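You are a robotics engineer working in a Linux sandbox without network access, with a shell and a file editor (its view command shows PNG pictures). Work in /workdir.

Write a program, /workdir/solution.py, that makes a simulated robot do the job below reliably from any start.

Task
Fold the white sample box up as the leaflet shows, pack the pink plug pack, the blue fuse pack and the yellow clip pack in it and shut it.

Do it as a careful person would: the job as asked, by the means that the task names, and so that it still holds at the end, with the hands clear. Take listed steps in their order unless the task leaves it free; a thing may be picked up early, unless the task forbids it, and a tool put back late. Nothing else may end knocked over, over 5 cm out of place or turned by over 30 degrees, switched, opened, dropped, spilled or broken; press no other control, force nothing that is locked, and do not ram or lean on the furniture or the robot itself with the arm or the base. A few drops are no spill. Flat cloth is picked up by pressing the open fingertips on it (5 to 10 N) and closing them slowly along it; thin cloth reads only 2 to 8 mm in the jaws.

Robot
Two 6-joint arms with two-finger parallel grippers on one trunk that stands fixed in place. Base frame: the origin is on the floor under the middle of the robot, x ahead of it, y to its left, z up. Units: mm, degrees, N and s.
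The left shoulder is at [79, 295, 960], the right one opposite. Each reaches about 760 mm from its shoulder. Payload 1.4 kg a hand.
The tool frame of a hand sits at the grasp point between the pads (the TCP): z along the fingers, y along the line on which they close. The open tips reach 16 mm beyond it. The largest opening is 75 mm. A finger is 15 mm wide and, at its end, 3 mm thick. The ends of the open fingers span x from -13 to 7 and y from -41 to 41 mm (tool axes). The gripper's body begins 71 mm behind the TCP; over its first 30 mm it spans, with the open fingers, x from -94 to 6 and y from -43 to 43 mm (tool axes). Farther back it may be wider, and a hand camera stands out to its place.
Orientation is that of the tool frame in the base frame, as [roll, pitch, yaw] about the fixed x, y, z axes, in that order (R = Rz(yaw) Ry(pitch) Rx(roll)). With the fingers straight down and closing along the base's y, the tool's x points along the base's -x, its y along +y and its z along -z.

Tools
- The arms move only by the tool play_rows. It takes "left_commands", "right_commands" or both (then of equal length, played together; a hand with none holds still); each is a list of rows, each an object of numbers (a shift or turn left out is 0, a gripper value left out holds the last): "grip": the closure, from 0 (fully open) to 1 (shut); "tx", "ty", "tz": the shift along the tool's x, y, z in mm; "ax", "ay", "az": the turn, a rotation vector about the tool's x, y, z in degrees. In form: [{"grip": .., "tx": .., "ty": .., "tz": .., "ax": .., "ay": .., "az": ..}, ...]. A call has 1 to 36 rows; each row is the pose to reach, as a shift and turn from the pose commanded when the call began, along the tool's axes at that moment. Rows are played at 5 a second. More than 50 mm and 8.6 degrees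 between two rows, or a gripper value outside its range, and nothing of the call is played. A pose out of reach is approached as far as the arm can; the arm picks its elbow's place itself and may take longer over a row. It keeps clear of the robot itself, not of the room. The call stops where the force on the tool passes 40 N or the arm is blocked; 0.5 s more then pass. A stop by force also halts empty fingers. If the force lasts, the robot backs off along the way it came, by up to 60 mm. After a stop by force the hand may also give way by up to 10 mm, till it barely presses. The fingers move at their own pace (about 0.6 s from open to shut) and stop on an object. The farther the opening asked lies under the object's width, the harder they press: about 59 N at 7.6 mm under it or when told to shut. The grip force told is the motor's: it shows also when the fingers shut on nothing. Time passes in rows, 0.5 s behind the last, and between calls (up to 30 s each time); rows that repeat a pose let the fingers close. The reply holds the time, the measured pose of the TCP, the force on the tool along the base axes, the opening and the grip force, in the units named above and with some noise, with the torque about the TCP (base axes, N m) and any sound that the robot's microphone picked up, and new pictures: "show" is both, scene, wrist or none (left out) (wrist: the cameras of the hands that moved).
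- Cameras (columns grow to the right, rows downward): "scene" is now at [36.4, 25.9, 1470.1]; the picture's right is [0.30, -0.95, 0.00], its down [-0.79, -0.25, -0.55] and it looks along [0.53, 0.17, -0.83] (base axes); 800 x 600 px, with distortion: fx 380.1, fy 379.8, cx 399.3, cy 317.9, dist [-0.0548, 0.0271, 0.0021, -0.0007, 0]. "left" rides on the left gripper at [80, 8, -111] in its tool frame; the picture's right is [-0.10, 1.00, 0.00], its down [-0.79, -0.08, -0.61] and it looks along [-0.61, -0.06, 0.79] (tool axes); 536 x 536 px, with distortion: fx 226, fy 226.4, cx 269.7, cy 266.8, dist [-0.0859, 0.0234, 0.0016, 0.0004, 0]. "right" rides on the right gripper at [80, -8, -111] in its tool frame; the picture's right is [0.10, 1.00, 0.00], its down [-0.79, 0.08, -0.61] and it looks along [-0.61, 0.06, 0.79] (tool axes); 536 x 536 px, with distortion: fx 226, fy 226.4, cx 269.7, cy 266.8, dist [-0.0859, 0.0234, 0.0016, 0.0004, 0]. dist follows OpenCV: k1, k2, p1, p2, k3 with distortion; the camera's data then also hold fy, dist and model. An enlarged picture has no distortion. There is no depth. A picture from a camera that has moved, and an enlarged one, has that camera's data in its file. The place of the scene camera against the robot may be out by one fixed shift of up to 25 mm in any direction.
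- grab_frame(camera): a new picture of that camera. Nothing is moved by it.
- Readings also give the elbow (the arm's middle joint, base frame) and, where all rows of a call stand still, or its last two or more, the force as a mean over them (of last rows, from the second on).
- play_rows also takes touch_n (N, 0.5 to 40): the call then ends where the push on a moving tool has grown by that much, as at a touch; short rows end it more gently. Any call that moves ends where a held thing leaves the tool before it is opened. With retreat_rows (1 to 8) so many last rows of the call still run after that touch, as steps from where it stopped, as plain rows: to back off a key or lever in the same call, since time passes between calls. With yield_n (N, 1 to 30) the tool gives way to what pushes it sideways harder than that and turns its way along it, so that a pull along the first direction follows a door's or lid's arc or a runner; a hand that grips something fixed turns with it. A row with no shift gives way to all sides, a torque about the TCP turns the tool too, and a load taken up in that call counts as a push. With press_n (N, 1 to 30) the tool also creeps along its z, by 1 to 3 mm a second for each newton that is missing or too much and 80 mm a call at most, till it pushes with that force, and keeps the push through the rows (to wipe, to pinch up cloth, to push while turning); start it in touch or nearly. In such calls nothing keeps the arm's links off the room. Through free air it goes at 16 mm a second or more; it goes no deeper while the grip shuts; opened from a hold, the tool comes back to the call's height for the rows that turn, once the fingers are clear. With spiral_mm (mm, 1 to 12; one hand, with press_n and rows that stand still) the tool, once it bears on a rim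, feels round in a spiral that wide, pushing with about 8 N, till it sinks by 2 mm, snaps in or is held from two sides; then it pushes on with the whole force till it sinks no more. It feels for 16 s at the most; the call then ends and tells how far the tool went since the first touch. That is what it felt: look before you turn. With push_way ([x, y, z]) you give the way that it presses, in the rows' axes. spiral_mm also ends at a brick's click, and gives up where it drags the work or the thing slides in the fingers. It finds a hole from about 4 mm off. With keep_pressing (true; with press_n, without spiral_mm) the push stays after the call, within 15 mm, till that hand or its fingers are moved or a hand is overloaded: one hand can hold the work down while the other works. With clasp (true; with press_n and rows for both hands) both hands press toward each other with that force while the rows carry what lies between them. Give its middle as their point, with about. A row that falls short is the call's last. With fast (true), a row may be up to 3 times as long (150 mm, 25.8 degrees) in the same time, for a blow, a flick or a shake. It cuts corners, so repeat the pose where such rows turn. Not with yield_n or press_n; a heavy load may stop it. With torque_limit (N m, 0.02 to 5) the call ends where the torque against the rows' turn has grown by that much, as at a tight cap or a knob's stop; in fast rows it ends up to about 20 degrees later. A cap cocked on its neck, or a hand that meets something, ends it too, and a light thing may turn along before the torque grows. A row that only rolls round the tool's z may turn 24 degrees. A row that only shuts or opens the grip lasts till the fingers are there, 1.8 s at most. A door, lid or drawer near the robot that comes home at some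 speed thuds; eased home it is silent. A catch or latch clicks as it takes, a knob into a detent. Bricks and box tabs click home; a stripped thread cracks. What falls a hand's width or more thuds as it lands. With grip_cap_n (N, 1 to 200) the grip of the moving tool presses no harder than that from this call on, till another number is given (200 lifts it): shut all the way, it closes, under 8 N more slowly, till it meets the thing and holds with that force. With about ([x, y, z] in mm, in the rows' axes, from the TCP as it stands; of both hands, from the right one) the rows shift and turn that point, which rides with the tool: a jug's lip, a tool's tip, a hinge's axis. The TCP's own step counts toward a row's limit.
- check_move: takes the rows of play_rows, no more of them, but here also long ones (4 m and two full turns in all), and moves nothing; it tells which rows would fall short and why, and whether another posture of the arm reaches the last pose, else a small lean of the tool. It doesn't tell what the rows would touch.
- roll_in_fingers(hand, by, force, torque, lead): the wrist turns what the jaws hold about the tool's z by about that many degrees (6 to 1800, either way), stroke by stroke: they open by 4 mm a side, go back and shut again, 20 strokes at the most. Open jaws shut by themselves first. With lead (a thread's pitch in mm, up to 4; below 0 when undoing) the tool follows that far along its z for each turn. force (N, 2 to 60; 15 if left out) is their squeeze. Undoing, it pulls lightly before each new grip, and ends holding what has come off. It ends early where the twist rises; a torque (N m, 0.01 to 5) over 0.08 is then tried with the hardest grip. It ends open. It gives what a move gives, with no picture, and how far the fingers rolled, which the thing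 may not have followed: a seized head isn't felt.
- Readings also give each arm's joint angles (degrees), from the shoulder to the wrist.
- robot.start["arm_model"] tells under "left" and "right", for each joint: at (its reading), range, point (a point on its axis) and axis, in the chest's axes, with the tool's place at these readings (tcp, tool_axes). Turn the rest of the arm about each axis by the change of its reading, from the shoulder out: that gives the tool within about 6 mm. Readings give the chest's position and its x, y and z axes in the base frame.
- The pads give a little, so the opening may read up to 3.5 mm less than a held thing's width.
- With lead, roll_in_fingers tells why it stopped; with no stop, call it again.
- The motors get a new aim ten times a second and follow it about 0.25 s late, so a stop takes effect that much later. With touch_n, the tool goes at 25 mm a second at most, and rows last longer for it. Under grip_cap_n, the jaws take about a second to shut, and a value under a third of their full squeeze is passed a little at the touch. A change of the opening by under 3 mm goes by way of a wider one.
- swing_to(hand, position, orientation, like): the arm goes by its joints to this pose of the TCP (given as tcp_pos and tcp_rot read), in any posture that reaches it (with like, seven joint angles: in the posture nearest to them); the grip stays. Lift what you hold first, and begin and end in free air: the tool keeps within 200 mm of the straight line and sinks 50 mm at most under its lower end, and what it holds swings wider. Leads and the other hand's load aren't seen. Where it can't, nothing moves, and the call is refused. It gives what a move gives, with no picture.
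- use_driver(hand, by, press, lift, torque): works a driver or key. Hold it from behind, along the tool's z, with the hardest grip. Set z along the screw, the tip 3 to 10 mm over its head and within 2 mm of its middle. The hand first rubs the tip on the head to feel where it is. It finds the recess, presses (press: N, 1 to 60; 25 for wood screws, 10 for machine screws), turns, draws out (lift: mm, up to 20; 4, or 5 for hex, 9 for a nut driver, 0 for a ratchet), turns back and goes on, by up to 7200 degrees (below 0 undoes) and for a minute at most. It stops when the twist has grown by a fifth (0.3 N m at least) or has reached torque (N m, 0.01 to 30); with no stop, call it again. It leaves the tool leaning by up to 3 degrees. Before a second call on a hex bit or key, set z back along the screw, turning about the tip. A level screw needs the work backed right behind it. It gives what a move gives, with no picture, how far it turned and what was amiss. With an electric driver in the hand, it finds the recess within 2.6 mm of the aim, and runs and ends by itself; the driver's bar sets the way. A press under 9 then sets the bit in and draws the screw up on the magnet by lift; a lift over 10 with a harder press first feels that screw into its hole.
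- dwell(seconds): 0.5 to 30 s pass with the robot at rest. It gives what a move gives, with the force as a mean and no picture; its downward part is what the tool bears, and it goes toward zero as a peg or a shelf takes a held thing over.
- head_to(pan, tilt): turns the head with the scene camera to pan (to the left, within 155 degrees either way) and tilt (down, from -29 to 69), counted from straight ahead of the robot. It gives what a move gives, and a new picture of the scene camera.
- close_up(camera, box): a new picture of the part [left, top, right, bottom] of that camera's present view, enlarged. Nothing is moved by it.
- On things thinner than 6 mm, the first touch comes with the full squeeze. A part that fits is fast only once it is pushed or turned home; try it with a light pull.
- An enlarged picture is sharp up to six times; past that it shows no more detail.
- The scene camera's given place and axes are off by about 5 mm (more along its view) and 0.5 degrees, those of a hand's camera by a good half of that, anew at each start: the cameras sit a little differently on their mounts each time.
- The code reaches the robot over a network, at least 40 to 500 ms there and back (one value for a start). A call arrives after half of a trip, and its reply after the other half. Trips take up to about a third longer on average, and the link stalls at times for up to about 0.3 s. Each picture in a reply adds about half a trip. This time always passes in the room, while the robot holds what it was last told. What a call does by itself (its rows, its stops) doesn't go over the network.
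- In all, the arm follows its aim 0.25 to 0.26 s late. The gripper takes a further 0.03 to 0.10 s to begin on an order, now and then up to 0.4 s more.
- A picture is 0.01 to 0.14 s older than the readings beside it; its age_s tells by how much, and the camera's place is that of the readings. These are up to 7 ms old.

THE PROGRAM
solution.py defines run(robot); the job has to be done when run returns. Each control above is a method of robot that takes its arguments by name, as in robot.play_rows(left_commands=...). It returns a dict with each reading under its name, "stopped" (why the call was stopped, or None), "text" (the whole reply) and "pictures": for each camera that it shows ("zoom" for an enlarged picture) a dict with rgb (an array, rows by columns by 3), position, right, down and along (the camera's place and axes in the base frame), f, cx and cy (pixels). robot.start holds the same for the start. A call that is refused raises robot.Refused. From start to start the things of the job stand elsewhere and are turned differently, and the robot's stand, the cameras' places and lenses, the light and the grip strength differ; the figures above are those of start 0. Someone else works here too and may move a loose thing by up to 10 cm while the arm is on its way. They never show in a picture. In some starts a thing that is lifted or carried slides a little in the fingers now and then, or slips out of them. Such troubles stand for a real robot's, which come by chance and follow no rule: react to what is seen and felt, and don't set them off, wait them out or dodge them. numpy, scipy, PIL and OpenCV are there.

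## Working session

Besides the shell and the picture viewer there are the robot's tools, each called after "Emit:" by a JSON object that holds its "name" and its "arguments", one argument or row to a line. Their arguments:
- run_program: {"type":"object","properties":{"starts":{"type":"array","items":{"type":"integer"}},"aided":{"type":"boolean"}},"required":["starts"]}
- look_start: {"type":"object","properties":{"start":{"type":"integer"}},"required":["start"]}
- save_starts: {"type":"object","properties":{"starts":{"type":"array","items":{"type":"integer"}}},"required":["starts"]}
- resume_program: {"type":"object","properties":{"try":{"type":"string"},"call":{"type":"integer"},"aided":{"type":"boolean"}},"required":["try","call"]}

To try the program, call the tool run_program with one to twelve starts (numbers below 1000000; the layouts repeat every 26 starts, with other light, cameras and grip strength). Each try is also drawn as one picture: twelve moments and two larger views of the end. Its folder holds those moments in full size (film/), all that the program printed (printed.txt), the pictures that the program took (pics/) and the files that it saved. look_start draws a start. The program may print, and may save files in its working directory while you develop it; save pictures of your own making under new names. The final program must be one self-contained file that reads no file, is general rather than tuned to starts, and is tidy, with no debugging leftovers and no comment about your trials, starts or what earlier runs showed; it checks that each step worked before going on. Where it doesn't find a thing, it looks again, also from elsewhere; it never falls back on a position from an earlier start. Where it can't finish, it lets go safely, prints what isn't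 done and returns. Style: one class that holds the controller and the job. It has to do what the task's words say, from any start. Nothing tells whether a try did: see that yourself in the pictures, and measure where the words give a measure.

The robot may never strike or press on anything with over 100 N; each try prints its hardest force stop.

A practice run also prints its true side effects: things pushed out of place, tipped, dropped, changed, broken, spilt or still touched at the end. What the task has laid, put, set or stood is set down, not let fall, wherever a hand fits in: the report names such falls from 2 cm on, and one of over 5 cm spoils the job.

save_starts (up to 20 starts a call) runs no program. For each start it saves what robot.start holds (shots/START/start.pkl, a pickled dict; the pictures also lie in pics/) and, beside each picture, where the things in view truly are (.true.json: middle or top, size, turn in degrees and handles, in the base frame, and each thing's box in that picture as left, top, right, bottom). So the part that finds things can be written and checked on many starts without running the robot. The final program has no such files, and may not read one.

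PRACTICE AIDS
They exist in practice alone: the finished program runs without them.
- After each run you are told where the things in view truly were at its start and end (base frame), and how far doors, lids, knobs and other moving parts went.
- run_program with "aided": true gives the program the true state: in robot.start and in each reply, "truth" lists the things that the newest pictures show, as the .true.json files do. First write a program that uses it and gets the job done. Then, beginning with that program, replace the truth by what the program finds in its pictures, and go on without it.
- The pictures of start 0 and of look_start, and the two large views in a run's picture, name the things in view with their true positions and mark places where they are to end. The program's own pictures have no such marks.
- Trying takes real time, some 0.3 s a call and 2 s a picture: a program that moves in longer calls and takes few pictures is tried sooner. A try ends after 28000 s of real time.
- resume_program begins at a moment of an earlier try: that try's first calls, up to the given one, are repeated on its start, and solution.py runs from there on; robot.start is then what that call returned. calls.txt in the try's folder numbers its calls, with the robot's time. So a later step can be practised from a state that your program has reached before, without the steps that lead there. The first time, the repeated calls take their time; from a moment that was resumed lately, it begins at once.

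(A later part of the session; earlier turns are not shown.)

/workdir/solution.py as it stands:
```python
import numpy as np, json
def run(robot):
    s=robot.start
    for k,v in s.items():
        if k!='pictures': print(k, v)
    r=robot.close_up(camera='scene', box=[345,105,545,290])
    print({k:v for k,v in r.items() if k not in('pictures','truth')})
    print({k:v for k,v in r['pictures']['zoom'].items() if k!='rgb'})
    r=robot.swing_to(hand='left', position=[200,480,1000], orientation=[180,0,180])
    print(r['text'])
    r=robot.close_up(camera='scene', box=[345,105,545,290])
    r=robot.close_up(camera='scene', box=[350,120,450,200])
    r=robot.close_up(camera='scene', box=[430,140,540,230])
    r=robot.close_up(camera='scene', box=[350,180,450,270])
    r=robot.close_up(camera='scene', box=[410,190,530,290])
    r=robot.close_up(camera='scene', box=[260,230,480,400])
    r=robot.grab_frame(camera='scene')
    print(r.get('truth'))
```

View /workdir/runs/002_start0/film.png

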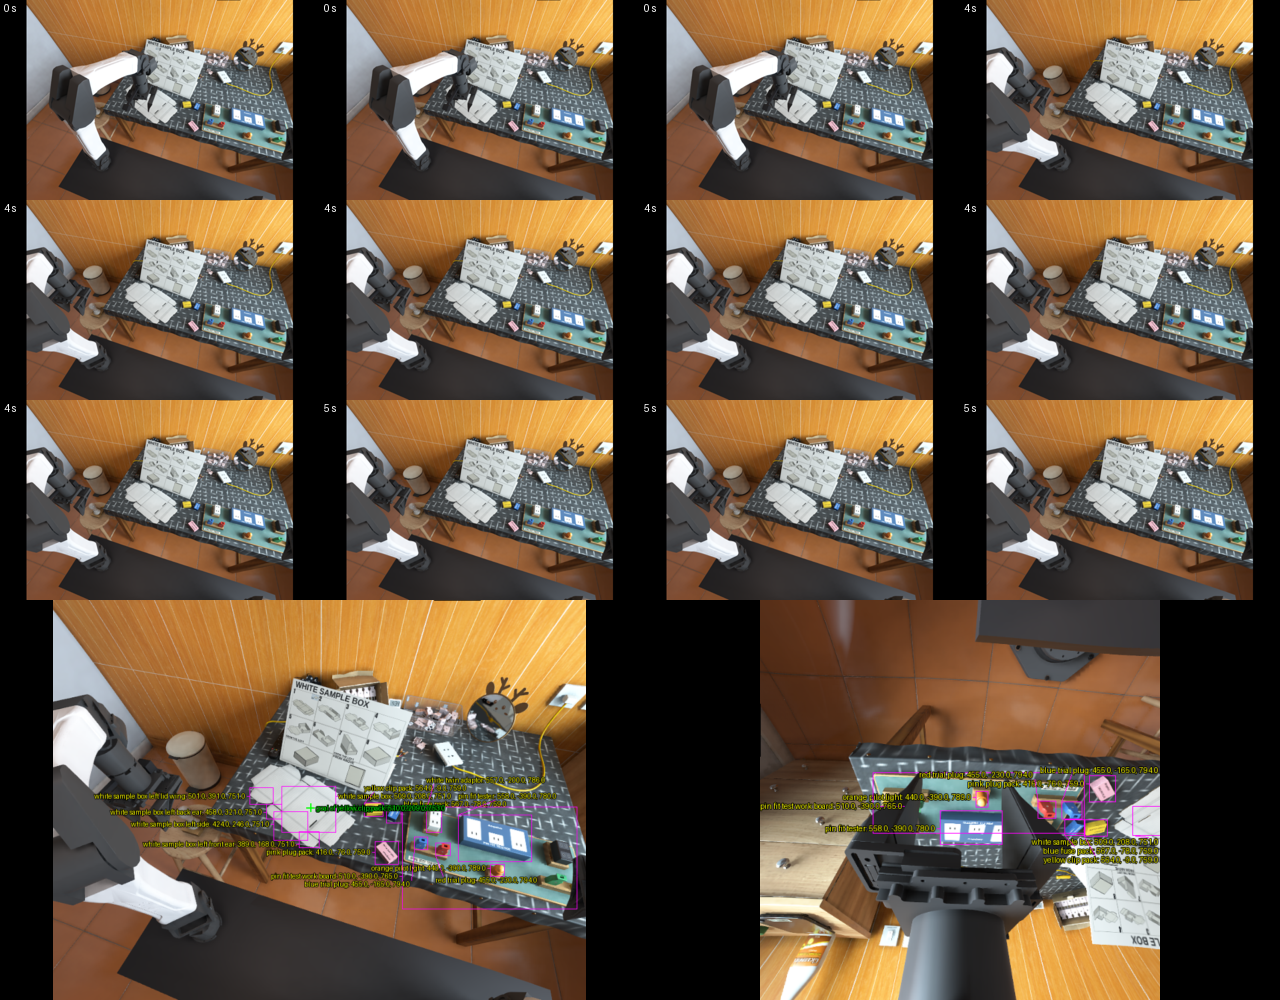

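View /workdir/runs/002_start0/pics/003_zoom.png

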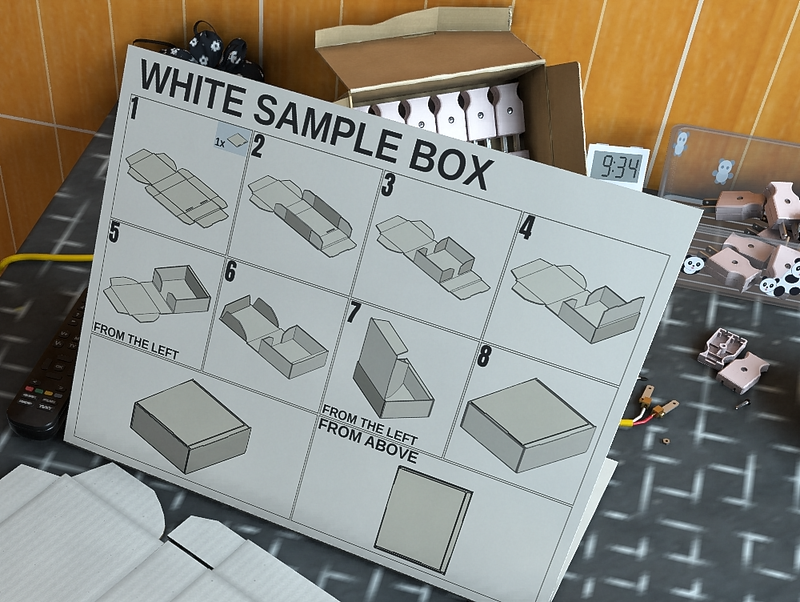

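View /workdir/runs/002_start0/pics/004_zoom.png

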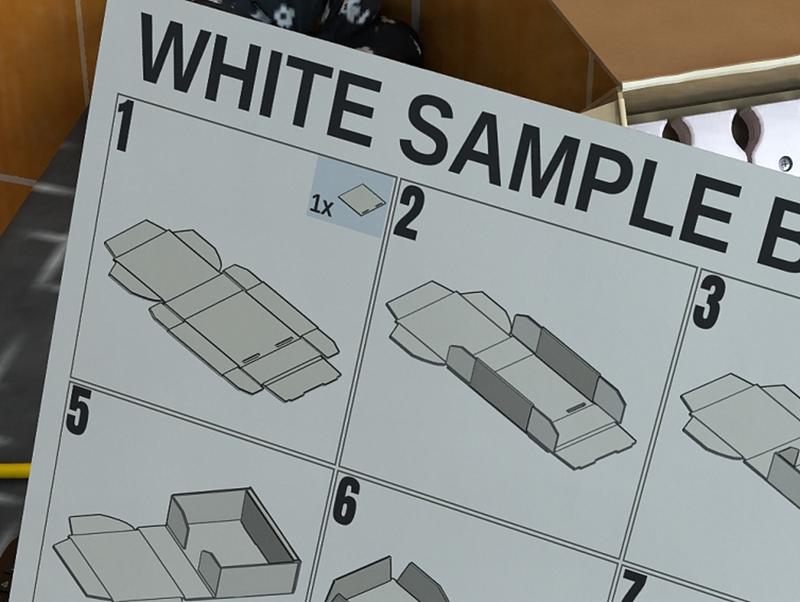

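View /workdir/runs/002_start0/pics/005_zoom.png

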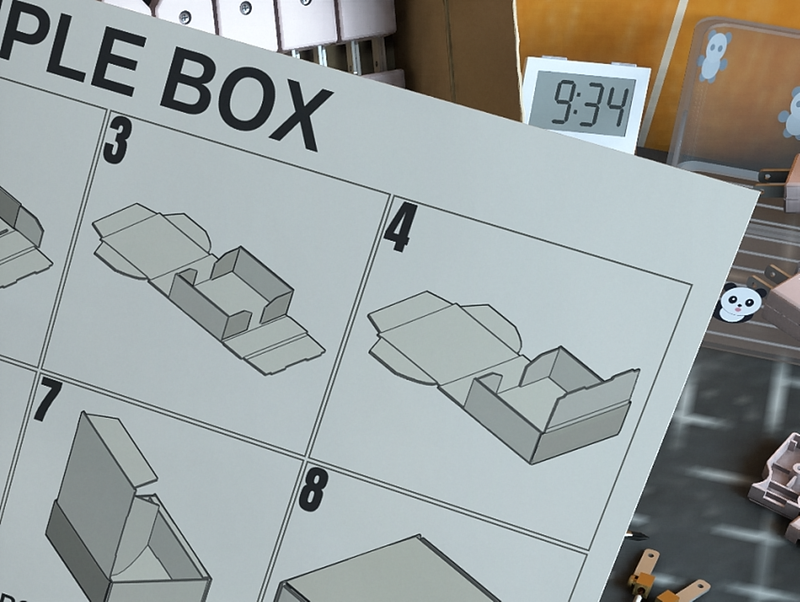

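View /workdir/runs/002_start0/pics/006_zoom.png

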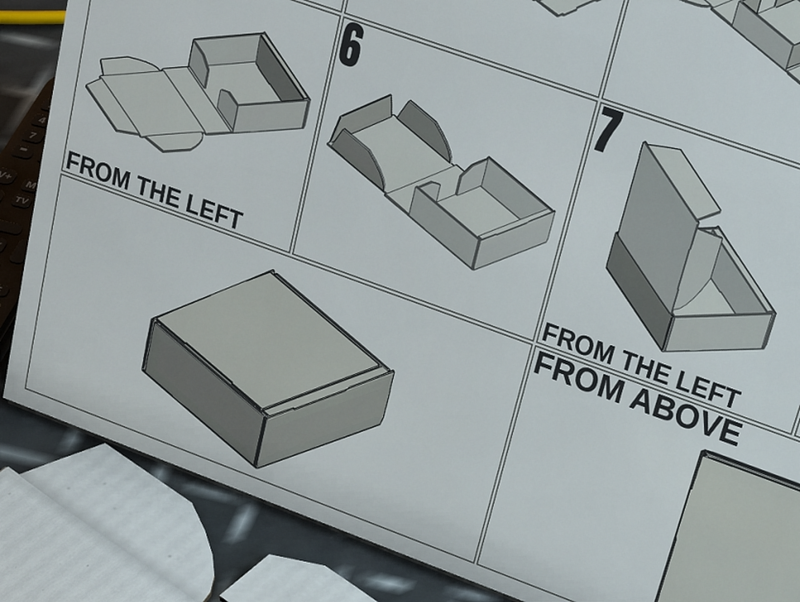

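View /workdir/runs/002_start0/pics/007_zoom.png

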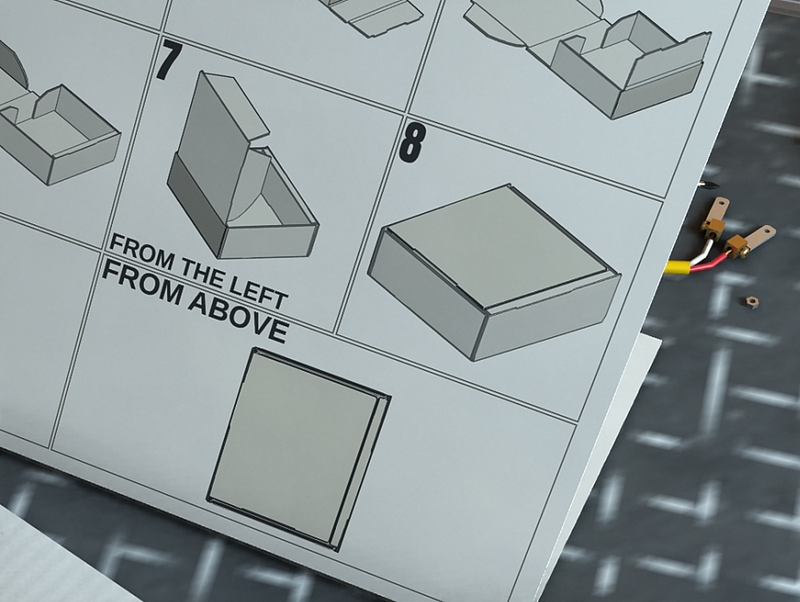

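View /workdir/runs/002_start0/pics/008_zoom.png

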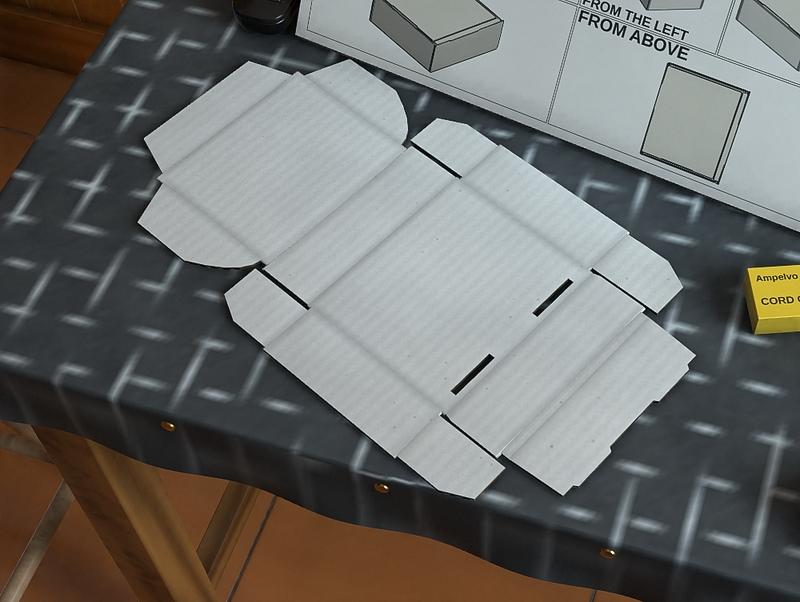

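```bash
cd /workdir; cat > mont.py <<'E'
import sys
from PIL import Image, ImageDraw
def mont(files,out,cols=4,w=400,crop=None,labels=None):
    ims=[Image.open(f).convert('RGB') for f in files]
    if crop: ims=[i.crop(crop) for i in ims]
    ims=[i.resize((w,int(i.height*w/i.width)),Image.LANCZOS) for i in ims]
    h=max(i.height for i in ims)
    rows=(len(ims)+cols-1)//cols
    M=Image.new('RGB',(w*cols,h*rows))
    for k,i in enumerate(ims):
        d=ImageDraw.Draw(i); t=(labels[k] if labels else files[k])[-40:]
        d.rectangle([0,0,6*len(t)+4,12],fill='black'); d.text((2,0),t,fill='yellow')
        M.paste(i,((k%cols)*w,(k//cols)*h))
    M.save(out)
if __name__=='__main__':
    mont(sys.argv[4:],sys.argv[1],int(sys.argv[2]),int(sys.argv[3]))
E
python3 mont.py pics/m.png 4 450 shots/{1..12}/pics/000_scene.png
python3 - <<'E'
import json,glob
names={}
for s in range(13):
    d={}
    for f in glob.glob(f'/workdir/shots/{s}/pics/*.true.json'):
        j=json.load(open(f))
        if s==0 and 'scene' in f: print(str(j)[:600])
        for t in (j if isinstance(j,list) else j['things']):
            d[t['name']]=t; names.setdefault(t['name'],(s,t))
    print(s,[(n[:5],d[n]['centre'],d[n]['size'],d[n]['yaw']) for n in ['white sample box','pink plug pack','blue fuse pack','yellow clip pack'] if n in d])
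for n,t in names.items(): print(n,t)
E
python3 -c "import mujoco" ; pip list 2>/dev/null; which gcc g++
```

```text
{'time_s': 0.0, 'things': [{'name': 'white sample box', 'centre': [509.0, 208.0, 751.0], 'size': [143.0, 123.0, 3.0], 'yaw': -24.0, 'tilt': 0, 'foot_top_z': [750.0, 753.0], 'box': [343, 282, 424, 348]}, {'name': 'pink plug pack', 'centre': [416.0, -76.0, 759.0], 'size': [62.0, 36.0, 19.0], 'yaw': 49.0, 'tilt': 0, 'foot_top_z': [750.0, 769.0], 'box': [483, 362, 518, 396]}, {'name': 'white sample box inside', 'top': [510.0, 209.0, 753.0], 'size': [116.0, 86.0], 'yaw': -24.0}, {'name': 'blue fuse pack', 'centre': [567.0, -78.0, 759.0], 'size': [50.0, 30.0, 18.0], 'yaw': 167.0, 'tilt': 0, 'foot_to
0 [('white', [509.0, 208.0, 751.0], [143.0, 123.0, 3.0], -24.0), ('pink ', [416.0, -76.0, 759.0], [62.0, 36.0, 19.0], 49.0), ('blue ', [567.0, -78.0, 759.0], [50.0, 30.0, 18.0], 167.0), ('yello', [564.0, -9.0, 759.0], [55.0, 40.0, 19.0], -68.0)]
1 [('white', [523.0, 91.0, 751.0], [143.0, 123.0, 3.0], 6.0), ('pink ', [409.0, -108.0, 759.0], [62.0, 36.0, 19.0], -138.0), ('blue ', [497.0, -134.0, 759.0], [50.0, 30.0, 18.0], -69.0), ('yello', [582.0, -147.0, 759.0], [55.0, 40.0, 19.0], -74.0)]
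2 [('white', [438.0, 37.0, 751.0], [143.0, 123.0, 3.0], 9.0), ('pink ', [345.0, -156.0, 759.0], [62.0, 36.0, 19.0], 70.0), ('blue ', [428.0, -179.0, 759.0], [50.0, 30.0, 18.0], -174.0), ('yello', [502.0, -196.0, 759.0], [55.0, 40.0, 19.0], -112.0)]
3 [('white', [494.0, 110.0, 751.0], [143.0, 123.0, 3.0], 20.0), ('pink ', [465.0, -152.0, 759.0], [62.0, 36.0, 19.0], -113.0), ('blue ', [382.0, -93.0, 759.0], [50.0, 30.0, 18.0], -161.0), ('yello', [562.0, -111.0, 759.0], [55.0, 40.0, 19.0], -81.0)]
4 [('white', [448.0, 196.0, 751.0], [143.0, 123.0, 3.0], 16.0), ('pink ', [422.0, -119.0, 759.0], [62.0, 36.0, 19.0], -90.0), ('blue ', [515.0, -10.0, 759.0], [50.0, 30.0, 18.0], -71.0), ('yello', [415.0, -15.0, 759.0], [55.0, 40.0, 19.0], -84.0)]
5 [('white', [423.0, 189.0, 751.0], [143.0, 123.0, 3.0], 12.0), ('pink ', [380.0, -50.0, 759.0], [62.0, 36.0, 19.0], -110.0), ('blue ', [460.0, -130.0, 759.0], [50.0, 30.0, 18.0], 178.0), ('yello', [494.0, -60.0, 759.0], [55.0, 40.0, 19.0], -109.0)]
6 [('white', [481.0, 126.0, 751.0], [143.0, 123.0, 3.0], -21.0), ('pink ', [459.0, -168.0, 759.0], [62.0, 36.0, 19.0], -96.0), ('blue ', [565.0, -115.0, 759.0], [50.0, 30.0, 18.0], -118.0), ('yello', [398.0, -67.0, 759.0], [55.0, 40.0, 19.0], 91.0)]
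7 [('white', [458.0, 43.0, 751.0], [143.0, 123.0, 3.0], -5.0), ('pink ', [357.0, -225.0, 759.0], [62.0, 36.0, 19.0], -95.0), ('blue ', [452.0, -289.0, 759.0], [50.0, 30.0, 18.0], 8.0), ('yello', [484.0, -187.0, 759.0], [55.0, 40.0, 19.0], -68.0)]
8 [('white', [410.0, 37.0, 751.0], [143.0, 123.0, 3.0], -18.0), ('pink ', [364.0, -270.0, 759.0], [62.0, 36.0, 19.0], -65.0), ('blue ', [294.0, -146.0, 759.0], [50.0, 30.0, 18.0], 89.0), ('yello', [444.0, -239.0, 759.0], [55.0, 40.0, 19.0], -104.0)]
9 [('white', [549.0, 150.0, 751.0], [143.0, 123.0, 3.0], 26.0), ('pink ', [502.0, -50.0, 759.0], [62.0, 36.0, 19.0], -83.0), ('blue ', [547.0, -133.0, 759.0], [50.0, 30.0, 18.0], -83.0), ('yello', [610.0, -67.0, 759.0], [55.0, 40.0, 19.0], -86.0)]
10 [('white', [374.0, 131.0, 751.0], [143.0, 123.0, 3.0], -8.0), ('pink ', [344.0, -105.0, 759.0], [62.0, 36.0, 19.0], 23.0), ('blue ', [415.0, -102.0, 759.0], [50.0, 30.0, 18.0], -88.0), ('yello', [480.0, -74.0, 759.0], [55.0, 40.0, 19.0], -93.0)]
11 [('white', [404.0, 164.0, 751.0], [143.0, 123.0, 3.0], 11.0), ('pink ', [315.0, -57.0, 759.0], [62.0, 36.0, 19.0], -41.0), ('blue ', [354.0, -150.0, 759.0], [50.0, 30.0, 18.0], 176.0), ('yello', [400.0, -82.0, 759.0], [55.0, 40.0, 19.0], -77.0)]
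12 [('white', [499.0, 137.0, 751.0], [143.0, 123.0, 3.0], 1.0), ('pink ', [416.0, -23.0, 759.0], [62.0, 36.0, 19.0], -77.0), ('blue ', [489.0, -88.0, 759.0], [50.0, 30.0, 18.0], 92.0), ('yello', [420.0, -135.0, 759.0], [55.0, 40.0, 19.0], 91.0)]
white sample box (0, {'name': 'white sample box', 'centre': [509.0, 208.0, 751.0], 'size': [143.0, 123.0, 3.0], 'yaw': -24.0, 'tilt': 0, 'foot_top_z': [750.0, 753.0], 'box': [343, 282, 424, 348]})
pink plug pack (0, {'name': 'pink plug pack', 'centre': [416.0, -76.0, 759.0], 'size': [62.0, 36.0, 19.0], 'yaw': 49.0, 'tilt': 0, 'foot_top_z': [750.0, 769.0], 'box': [483, 362, 518, 396]})
white sample box inside (0, {'name': 'white sample box inside', 'top': [510.0, 209.0, 753.0], 'size': [116.0, 86.0], 'yaw': -24.0})
blue fuse pack (0, {'name': 'blue fuse pack', 'centre': [567.0, -78.0, 759.0], 'size': [50.0, 30.0, 18.0], 'yaw': 167.0, 'tilt': 0, 'foot_top_z': [750.0, 768.0], 'box': [500, 308, 522, 334]})
yellow clip pack (0, {'name': 'yellow clip pack', 'centre': [564.0, -9.0, 759.0], 'size': [55.0, 40.0, 19.0], 'yaw': -68.0, 'tilt': 0, 'foot_top_z': [750.0, 769.0], 'box': [467, 304, 495, 324]})
white sample box left front ear (0, {'name': 'white sample box left front ear', 'centre': [389.0, 168.0, 751.0], 'handles': [[389.0, 145.0, 751.0]], 'moves': 'turns', 'axis': [-0.91, 0.41, 0.0], 'pivot': [400.0, 193.0, 751.0], 'now': -0.0, 'shut_open': [90.0, 0.0], 'box': [369, 347, 399, 371]})
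white sample box left side (0, {'name': 'white sample box left side', 'centre': [424.0, 246.0, 751.0], 'moves': 'turns', 'axis': [0.41, 0.91, 0.0], 'pivot': [444.0, 237.0, 751.0], 'now': -0.0, 'shut_open': [90.0, 0.0], 'box': [331, 317, 382, 360]})
orange pilot light (0, {'name': 'orange pilot light', 'centre': [440.0, -390.0, 789.0], 'size': [28.0, 28.0, 49.0], 'yaw': -90.0, 'tilt': 0, 'foot_top_z': [764.0, 813.0], 'box': [656, 396, 677, 414]})
white sample box front wall (0, {'name': 'white sample box front wall', 'centre': [475.0, 132.0, 751.0], 'moves': 'turns', 'axis': [-0.91, 0.41, 0.0], 'pivot': [484.0, 151.0, 751.0], 'now': -0.0, 'shut_open': [90.0, 0.0], 'box': [383, 307, 440, 360]})
white sample box wall top (0, {'name': 'white sample box wall top', 'centre': [465.0, 109.0, 751.0], 'moves': 'turns', 'axis': [-0.91, 0.41, 0.0], 'pivot': [466.0, 112.0, 751.0], 'now': -0.0, 'shut_open': [90.0, 0.0], 'box': [398, 318, 440, 359]})
white sample box left back ear (0, {'name': 'white sample box left back ear', 'centre': [458.0, 321.0, 751.0], 'handles': [[474.0, 334.0, 751.0]], 'moves': 'turns', 'axis': [0.91, -0.41, 0.0], 'pivot': [447.0, 299.0, 751.0], 'now': 0.0, 'shut_open': [90.0, 0.0], 'box': [324, 306, 343, 328]})
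white sample box inner wall (0, {'name': 'white sample box inner wall', 'centre': [455.0, 86.0, 751.0], 'handles': [[450.0, 75.0, 751.0]], 'moves': 'turns', 'axis': [-0.91, 0.41, 0.0], 'pivot': [464.0, 106.0, 751.0], 'now': 0.0, 'shut_open': [90.0, 0.0], 'box': [400, 320, 454, 370]})
white sample box back wall (0, {'name': 'white sample box back wall', 'centre': [543.0, 283.0, 751.0], 'moves': 'turns', 'axis': [0.91, -0.41, 0.0], 'pivot': [534.0, 264.0, 751.0], 'now': -0.0, 'shut_open': [90.0, 0.0], 'box': [331, 281, 374, 316]})
white sample box left lid wing (0, {'name': 'white sample box left lid wing', 'centre': [501.0, 391.0, 751.0], 'handles': [[494.0, 404.0, 751.0]], 'moves': 'turns', 'axis': [0.41, 0.91, 0.0], 'pivot': [514.0, 382.0, 751.0], 'now': 0.0, 'shut_open': [90.0, 0.0]})
pin fit test work board (0, {'name': 'pin fit test work board', 'centre': [510.0, -390.0, 765.0], 'size': [520.0, 210.0, 30.0], 'yaw': -90.0, 'tilt': 0, 'foot_top_z': [750.0, 780.0], 'box': [524, 310, 786, 463]})
white sample box right front ear (0, {'name': 'white sample box right front ear', 'centre': [559.0, 92.0, 751.0], 'handles': [[547.0, 74.0, 751.0]], 'moves': 'turns', 'axis': [-0.91, 0.41, 0.0], 'pivot': [571.0, 116.0, 751.0], 'now': -0.0, 'shut_open': [90.0, 0.0], 'box': [424, 296, 450, 319]})
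blue trial plug (1, {'name': 'blue trial plug', 'centre': [455.0, -265.0, 794.0], 'size': [28.0, 16.0, 58.0], 'yaw': -90.0, 'tilt': 0, 'foot_top_z': [764.0, 823.0], 'box': [541, 354, 560, 372]})
red trial plug (1, {'name': 'red trial plug', 'centre': [455.0, -330.0, 794.0], 'size': [28.0, 16.0, 58.0], 'yaw': -90.0, 'tilt': 0, 'foot_top_z': [764.0, 823.0]})
white twin adaptor (1, {'name': 'white twin adaptor', 'centre': [557.0, -300.0, 786.0], 'size': [36.0, 66.0, 42.0], 'yaw': -90.0, 'tilt': 0, 'foot_top_z': [764.0, 807.0]})
white sample box lid (1, {'name': 'white sample box lid', 'centre': [506.0, 252.0, 752.0], 'moves': 'turns', 'axis': [0.99, 0.11, 0.0], 'pivot': [512.0, 195.0, 751.0], 'now': 0.0, 'shut_open': [90.0, 0.0], 'box': [288, 316, 340, 365]})
white sample box lid flap (9, {'name': 'white sample box lid flap', 'centre': [446.0, 361.0, 751.0], 'handles': [[442.0, 370.0, 751.0]], 'moves': 'turns', 'axis': [0.9, 0.44, 0.0], 'pivot': [454.0, 346.0, 751.0], 'now': 0.0, 'shut_open': [90.0, 0.0], 'box': [299, 248, 317, 300]})which: no gcc in (/usr/local/sbin:/usr/local/bin:/usr/sbin:/usr/bin:/sbin:/bin)
which: no g++ in (/usr/local/sbin:/usr/local/bin:/usr/sbin:/usr/bin:/sbin:/bin)
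```

View /workdir/pics/m.png

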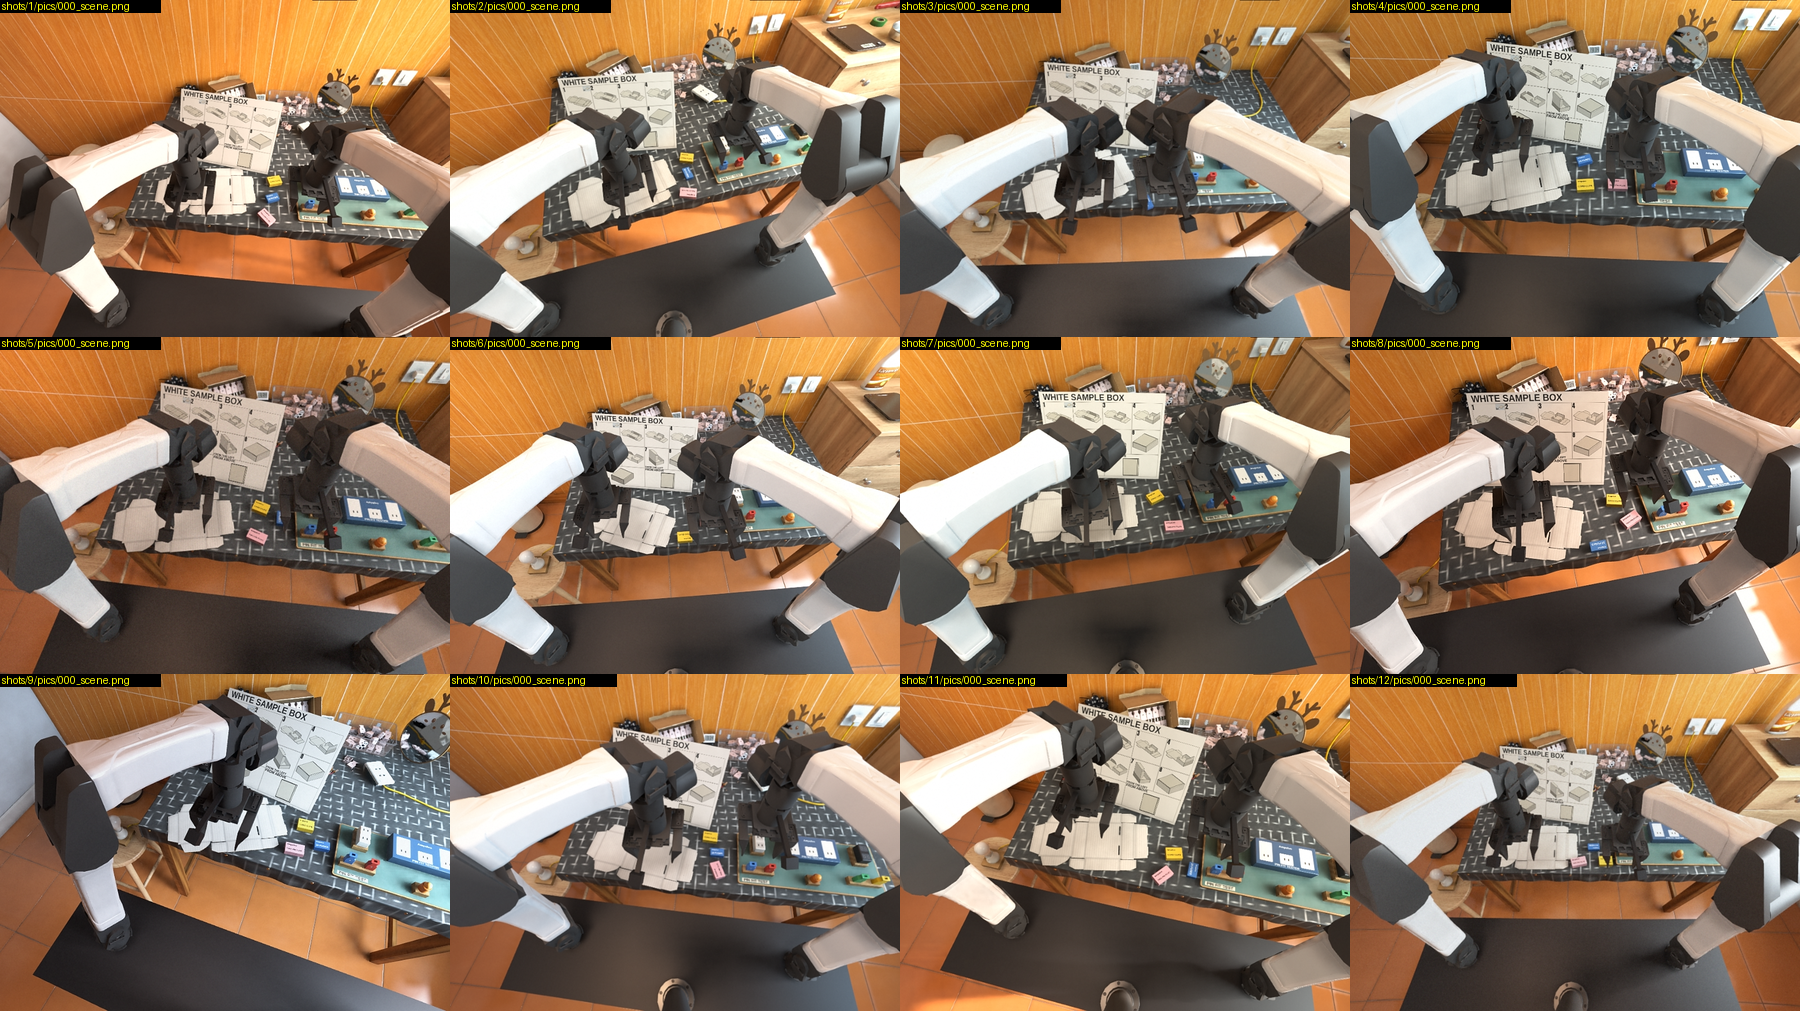

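```bash
cd /workdir; cat runs/002_start0/pics/008_zoom.json; echo; cat > dev.py <<'E'
import json, numpy as np, cv2, pickle, glob
from PIL import Image
def load(p):
    p=p.replace('.png','').replace('.json','')
    j=json.load(open(p+'.json')); j['rgb']=np.array(Image.open(p+'.png').convert('RGB'))
    return j
def proj(c,P):
    P=np.asarray(P,float)-np.array(c['position'])
    R=np.array([c['right'],c['down'],c['along']])
    q=P@R.T; x=q[...,0]/q[...,2]; y=q[...,1]/q[...,2]
    if c.get('dist') is not None:
        k1,k2,p1,p2,k3=c['dist']; r2=x*x+y*y; k=1+k1*r2+k2*r2**2+k3*r2**3
        x,y=x*k+2*p1*x*y+p2*(r2+2*x*x), y*k+p1*(r2+2*y*y)+2*p2*x*y
    return np.stack([c['f']*x+c['cx'],c.get('fy',c['f'])*y+c['cy']],-1)
def last():
    return sorted(glob.glob('/workdir/runs/*'))[-1]
E
python3 - <<'E'
from dev import *
import scipy; print(scipy.__version__, cv2.__version__, np.__version__)
c=load('runs/002_start0/pics/008_zoom')
s=3.5
ys=np.arange(270,-175,-1/s); xs=np.arange(135,-135,-1/s)
Y,X=np.meshgrid(ys,xs)
a=np.radians(-24.0)
P=np.stack([509+X*np.cos(a)-Y*np.sin(a),208+X*np.sin(a)+Y*np.cos(a),X*0+753],-1)
uv=proj(c,P).astype(np.float32)
im=cv2.remap(c['rgb'],uv[...,0],uv[...,1],cv2.INTER_CUBIC)
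for y in range(-160,270,20):
    u=int((270-y)*s); cv2.line(im,(u,0),(u,12),(255,0,0)); cv2.putText(im,str(y),(u-12,25),0,0.4,(255,255,0))
    for x in range(-120,130,20):
        v=int((135-x)*s); cv2.circle(im,(u,v),1,(255,0,0))
        if y==260: cv2.putText(im,str(x),(2,v),0,0.4,(255,255,0))
Image.fromarray(im).save('pics/rect.png')
d=pickle.load(open('shots/1/start.pkl','rb'))
print({k:v for k,v in d['pictures']['left'].items() if k!='rgb'})
for s in range(13):
    d=pickle.load(open(f'shots/{s}/start.pkl','rb'))
    print(s,d['left_tcp_pos'],d['right_tcp_pos'],d['chest position'],d['head pan, tilt'],d['pictures']['scene']['position'],d['pictures']['scene']['f'],d['pictures']['left']['f'],d['pictures']['left']['rgb'].shape)
E
```

```text
{"position": [36.4, 25.9, 1470.1], "right": [0.2998, -0.954, 0.0], "down": [-0.7946, -0.2497, -0.5535], "along": [0.528, 0.1659, -0.8329], "f": 1332.2, "cx": 504.0, "cy": 311.9, "age_s": 0.113}
1.16.1 4.12.0 2.3.5
{'position': array([ 226.9,  140.3, 1072.1]), 'right': array([0.0976, 0.9952, 0.0014]), 'down': array([ 0.7853, -0.0779,  0.6142]), 'along': array([ 0.6114, -0.0588, -0.7891]), 'f': 226.0, 'cx': 269.7, 'cy': 266.8, 'fy': 226.4, 'dist': array([-0.0859,  0.0234,  0.0016,  0.0004,  0.    ]), 'model': 'radial', 'age_s': 0.043}
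0 [332.8, 209.2, 961.3] [276.0, -440.8, 980.4] [0.1, 0.2, 960.2] [17.4, 56.4] [  36.4   25.9 1470.1] 380.1 226.0 (536, 536, 3)
1 [307.2, 132.7, 961.2] [343.3, -191.8, 961.1] [0.1, -0.1, 960.0] [5.2, 53.4] [  44.4    8.3 1474.7] 374.3 226.0 (536, 536, 3)
2 [268.6, 37.3, 965.1] [331.2, -284.8, 961.4] [-0.0, 0.0, 960.0] [-14.3, 60.7] [  31.4  -19.7 1463.9] 366.3 226.0 (536, 536, 3)
3 [261.7, 77.9, 987.3] [255.1, -100.4, 1004.8] [-0.1, 0.1, 959.9] [-2.1, 58.5] [  37.3   -3.  1467. ] 398.5 226.0 (536, 536, 3)
4 [350.6, 182.4, 960.9] [313.3, -115.7, 961.3] [0.0, 0.1, 959.9] [2.5, 59.4] [  35.7    3.6 1465.6] 449.7 226.0 (536, 536, 3)
5 [302.1, 139.6, 961.5] [306.7, -131.1, 987.1] [0.0, 0.0, 959.9] [6.3, 60.6] [  33.5    8.8 1464. ] 424.7 226.0 (536, 536, 3)
6 [301.0, 145.2, 1006.4] [252.5, -104.2, 1015.1] [0.0, -0.0, 960.0] [-3.9, 57.6] [  38.5   -5.7 1468.3] 368.0 226.0 (536, 536, 3)
7 [270.9, 33.5, 984.6] [308.9, -246.3, 961.8] [0.1, 0.0, 959.9] [-8.3, 60.5] [  33.3  -11.6 1464. ] 416.2 226.0 (536, 536, 3)
8 [271.6, 33.0, 962.0] [314.1, -238.3, 961.2] [-0.0, -0.0, 960.0] [-10.9, 61.1] [  31.8  -15.  1463.2] 446.5 226.0 (536, 536, 3)
9 [306.7, 130.7, 1006.1] [270.6, -448.8, 1009.7] [0.0, 0.0, 960.1] [19.9, 60.7] [  29.2   27.1 1463.9] 446.9 226.0 (536, 536, 3)
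10 [252.9, 98.5, 1015.0] [294.2, -158.6, 1007.3] [0.1, 0.0, 960.1] [7.6, 62.7] [  29.9   10.1 1461.1] 374.4 226.0 (536, 536, 3)
11 [290.8, 164.1, 1004.0] [302.7, -134.7, 995.8] [0.1, 0.1, 960.1] [13.5, 63.9] [  26.6   17.5 1459.5] 417.1 226.0 (536, 536, 3)
12 [302.1, 145.2, 1004.9] [300.3, -145.7, 961.6] [-0.2, -0.0, 960.1] [0.0, 58.8] [  36.9    0.  1466.6] 347.6 226.0 (536, 536, 3)
```

View /workdir/pics/rect.png

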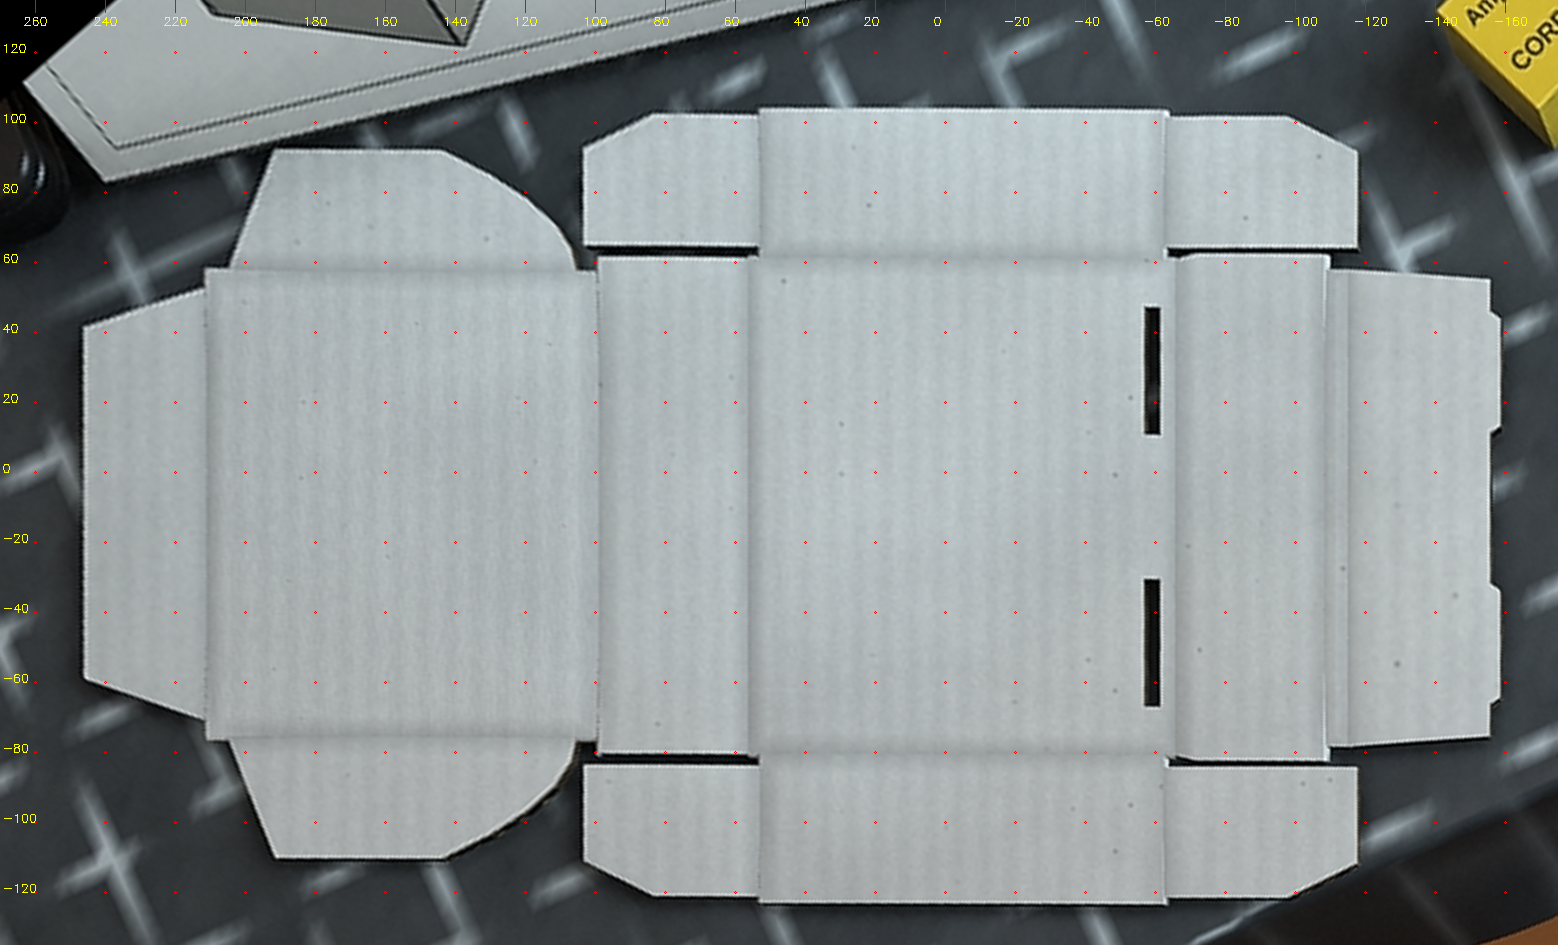

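```bash
cd /workdir; mkdir -p exp; cat > exp/base.py <<'E'
import numpy as np, json, pickle
from scipy.spatial.transform import Rotation as Rot, Slerp
np.set_printoptions(precision=1,suppress=True,linewidth=200)
def T(p,R):
    M=np.eye(4); M[:3,:3]=R; M[:3,3]=p; return M
def rot(ax,a): return Rot.from_euler(ax,a,degrees=True).as_matrix()
DOWN=np.diag([-1.,1,-1])
inv=np.linalg.inv
def rv(R): return np.degrees(Rot.from_matrix(R[:3,:3]).as_rotvec())
class B:
    def __init__(s,robot):
        s.r=robot; s.last=robot.start; s.cmd={h:s.meas(h) for h in('left','right')}; s.log=[]
    def meas(s,h): return T(s.last[h+'_tcp_pos'],rot('xyz',s.last[h+'_tcp_rot']))
    def rec(s,tag,r):
        s.log.append((tag,{k:v for k,v in r.items() if k!='pictures'},{h:s.cmd[h].copy() for h in s.cmd}))
        pickle.dump(s.log,open('log.pkl','wb'))
    def swing(s,h,p,R):
        s.last=s.r.swing_to(hand=h,position=list(map(float,p)),orientation=Rot.from_matrix(R).as_euler('xyz',degrees=True).tolist())
        s.cmd[h]=T(p,R); s.rep('swing',h)
    def rep(s,tag,h):
        m=s.meas(h); s.rec(tag,s.last)
        print(len(s.log),tag,h,'t',s.last['clock'],'pos',m[:3,3],'err',m[:3,3]-s.cmd[h][:3,3],rv(m@inv(s.cmd[h])),'F',s.last[h+'_wrist_force'],'w',s.last[h+'_gripper_width'],s.last['stopped'] or '')
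    def path(s,h,poses,step=30,grip=None,hold=0,tag='go',**kw):
        pts=[];a=s.cmd[h]
        for b in poses:
            n=int(max(1,np.ceil(np.linalg.norm(b[:3,3]-a[:3,3])/step),np.ceil(np.linalg.norm(rv(inv(a)@b))/7)))
            w=Rot.from_matrix(a[:3,:3].T@b[:3,:3]).as_rotvec()
            for k in range(1,n+1): pts.append(T(a[:3,3]+(b[:3,3]-a[:3,3])*k/n,a[:3,:3]@Rot.from_rotvec(w*k/n).as_matrix()))
            a=b
        pts+=[a]*hold
        for i in range(0,len(pts),36):
            rows=[]
            for P in pts[i:i+36]:
                d=inv(s.cmd[h])@P; row=dict(zip(('tx','ty','tz','ax','ay','az'),map(float,np.r_[d[:3,3],rv(d)])))
                if grip is not None: row['grip']=grip
                rows.append(row)
            s.last=s.r.play_rows(**{h+'_commands':rows},**kw); s.cmd[h]=P
            s.rep(tag,h)
            if s.last['stopped']: s.cmd[h]=s.meas(h); return False
        return True
    def go(s,h,p,R,**kw): return s.path(h,[T(p,R)],**kw)
    def zoom(s,P,half):
        c=s.scene; q=np.array([c['right'],c['down'],c['along']])@(np.array(P)-c['position'])
        u=c['cx']+c['f']*q[0]/q[2]; v=c['cy']+c['f']*q[1]/q[2]; w=half*c['f']/q[2]
        r=s.r.close_up(camera='scene',box=[int(u-w*4/3),int(v-w),int(u+w*4/3),int(v+w)]); s.rec('zoom',r); return r
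    def grab(s,c):
        r=s.r.grab_frame(camera=c); s.rec('grab '+c,r)
        if c=='scene': s.scene=r['pictures']['scene']
        return r
E
cat > exp/e1.py <<'E'
def run(robot):
    b=B(robot); b.scene=robot.start['pictures']['scene']
    b.swing('left',[300,100,1100],rot('x',-90)@DOWN)
    b.zoom([300,180,1100],130)
    b.go('left',[300,100,1100],rot('x',-90)@DOWN@rot('z',-35))
    b.zoom([300,180,1100],130); b.zoom([300,120,1100],50)
    b.go('left',[300,100,1100],rot('x',-90)@DOWN@rot('z',55))
    b.zoom([300,180,1100],130); b.zoom([300,120,1100],50)
    b.go('left',[300,100,1100],rot('x',-90)@DOWN@rot('z',55),grip=1,hold=4)
    b.zoom([300,180,1100],130); b.zoom([300,120,1100],50)
    b.go('left',[300,100,1100],rot('x',-90)@DOWN@rot('z',-55),grip=1,hold=4)
    b.zoom([300,180,1100],130); b.zoom([300,120,1100],50)
    b.go('left',[300,100,1100],rot('x',-90)@DOWN@rot('z',-55),grip=0,hold=4)
    b.zoom([300,180,1100],130); b.zoom([300,120,1100],50)
    b.go('left',[300,100,1100],rot('x',-90)@DOWN@rot('z',35),grip=0,hold=4)
    b.zoom([300,180,1100],130); b.zoom([300,120,1100],50)
E
cat exp/base.py exp/e1.py > solution.py
```

```text
(no output)
```

Emit:
{"name": "run_program", "arguments": {
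  "starts": [0]
}}

```text
start 0: the program ran to its end; ended at 24 s after 20 calls; force stops 0; side effects: none; picture: runs/003_start0/film.png
truly, at the start (base frame, mm): white sample box middle [509.0, 208.0, 751.0], turned -24.0 degrees; pink plug pack middle [416.0, -76.0, 759.0], turned 49.0 degrees; white sample box inside top [510.0, 209.0, 753.0], turned -24.0 degrees; blue fuse pack middle [567.0, -78.0, 759.0], turned 167.0 degrees; yellow clip pack middle [564.0, -9.0, 759.0], turned -68.0 degrees; white sample box left front ear middle [389.0, 168.0, 751.0], turned to -0.0 degrees (shut 90.0, open 0.0); white sample box left side middle [424.0, 246.0, 751.0], turned to -0.0 degrees (shut 90.0, open 0.0); orange pilot light middle [440.0, -390.0, 789.0], turned -90.0 degrees; white sample box front wall middle [475.0, 132.0, 751.0], turned to -0.0 degrees (shut 90.0, open 0.0); white sample box wall top middle [465.0, 109.0, 751.0], turned to -0.0 degrees (shut 90.0, open 0.0); white sample box left back ear middle [458.0, 321.0, 751.0], turned to 0.0 degrees (shut 90.0, open 0.0); white sample box inner wall middle [455.0, 86.0, 751.0], turned to 0.0 degrees (shut 90.0, open 0.0); white sample box back wall middle [543.0, 283.0, 751.0], turned to -0.0 degrees (shut 90.0, open 0.0); white sample box left lid wing middle [501.0, 391.0, 751.0], turned to 0.0 degrees (shut 90.0, open 0.0); pin fit test work board middle [510.0, -390.0, 765.0], turned -90.0 degrees; white sample box right front ear middle [559.0, 92.0, 751.0], turned to -0.0 degrees (shut 90.0, open 0.0)
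truly, at the end (base frame, mm): white sample box middle [509.0, 208.0, 751.0], turned -24.0 degrees; pink plug pack middle [416.0, -76.0, 759.0], turned 49.0 degrees; white sample box inside top [510.0, 209.0, 753.0], turned -24.0 degrees; blue fuse pack middle [567.0, -78.0, 759.0], turned 167.0 degrees; yellow clip pack middle [564.0, -9.0, 759.0], turned -68.0 degrees; orange pilot light middle [440.0, -390.0, 789.0], turned -90.0 degrees; pin fit test work board middle [510.0, -390.0, 765.0], turned -90.0 degrees; red trial plug middle [455.0, -230.0, 794.0], turned -90.0 degrees; pin fit tester middle [558.0, -390.0, 780.0], turned -90.0 degrees; white sample box left front ear middle [389.0, 168.0, 751.0], turned to -0.0 degrees (shut 90.0, open 0.0); blue trial plug middle [455.0, -165.0, 794.0], turned -90.0 degrees; white sample box inner wall middle [455.0, 86.0, 751.0], turned to 0.0 degrees (shut 90.0, open 0.0); white sample box wall top middle [465.0, 109.0, 751.0], turned to -0.0 degrees (shut 90.0, open 0.0); white sample box front wall middle [475.0, 132.0, 751.0], turned to -0.0 degrees (shut 90.0, open 0.0); white sample box left side middle [424.0, 246.0, 751.0], turned to -0.0 degrees (shut 90.0, open 0.0); white twin adaptor middle [557.0, -200.0, 786.0], turned -90.0 degrees
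truly, parts that move: white sample box left front ear turns from 90 (shut) to 0 (open) degrees: -0 at the start, -0 to -0 on the way, -0 at the end; white sample box left side turns from 90 (shut) to 0 (open) degrees: -0 at the start, -0 to -0 on the way, -0 at the end; white sample box front wall turns from 90 (shut) to 0 (open) degrees: -0 at the start, -0 to -0 on the way, -0 at the end; white sample box wall top turns from 90 (shut) to 0 (open) degrees: -0 at the start, -0 to -0 on the way, -0 at the end; white sample box left back ear turns from 90 (shut) to 0 (open) degrees: 0 at the start, 0 to 0 on the way, 0 at the end; white sample box inner wall turns from 90 (shut) to 0 (open) degrees: 0 at the start, 0 to 0 on the way, 0 at the end; white sample box back wall turns from 90 (shut) to 0 (open) degrees: -0 at the start, -0 to -0 on the way, -0 at the end; white sample box left lid wing turns from 90 (shut) to 0 (open) degrees: 0 at the start, 0 to 0 on the way, 0 at the end
1 swing left t 1.6 pos [ 302.1   98.6 1100.9] err [ 2.1 -1.4  0.9] [ 0.1 -0.3  0.1] F [0.7, -2.1, -2.1] w 74.9 
3 go left t 3.7 pos [ 300.   100.3 1098.9] err [ 0.   0.3 -1.1] [ 1.   0.4 -0.2] F [1.4, 0.7, -1.4] w 74.9 
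6 go left t 8.0 pos [ 300.4  100.6 1100.4] err [0.4 0.6 0.4] [ 0.1 -0.1 -0.2] F [-0.3, 0.3, 1.1] w 74.9 
9 go left t 11.0 pos [ 300.5  100.2 1100. ] err [0.5 0.2 0. ] [ 0.1 -0.  -0. ] F [0.8, -0.2, -0.4] w 0.0 
12 go left t 15.4 pos [ 299.7  100.8 1097.8] err [-0.3  0.8 -2.2] [  1.4 -13.6  -0.6] F [-1.4, -0.1, 0.4] w 0.0 
15 go left t 18.7 pos [ 299.8  101.6 1101.3] err [-0.2  1.6  1.3] [  1.3 -14.5  -0.5] F [0.3, -0.2, 1.0] w 74.9 
18 go left t 23.6 pos [ 301.2  102.5 1098.9] err [ 1.2  2.5 -1.1] [  1.4 -13.7  -0.4] F [1.5, 0.4, -0.8] w 74.9
```

```bash
cd /workdir; python3 mont.py pics/m.png 3 640 runs/003_start0/pics/{002,004,005,007,008,011,013,014,017}_zoom.png
```

```text
Traceback (most recent call last):
  File "/workdir/mont.py", line 16, in <module>
    mont(sys.argv[4:],sys.argv[1],int(sys.argv[2]),int(sys.argv[3]))
    ~~~~^^^^^^^^^^^^^^^^^^^^^^^^^^^^^^^^^^^^^^^^^^^^^^^^^^^^^^^^^^^^
  File "/workdir/mont.py", line 4, in mont
    ims=[Image.open(f).convert('RGB') for f in files]
         ~~~~~~~~~~^^^
FileNotFoundError: [Errno 2] No such file or directory: 'runs/003_start0/pics/007_zoom.png'
```

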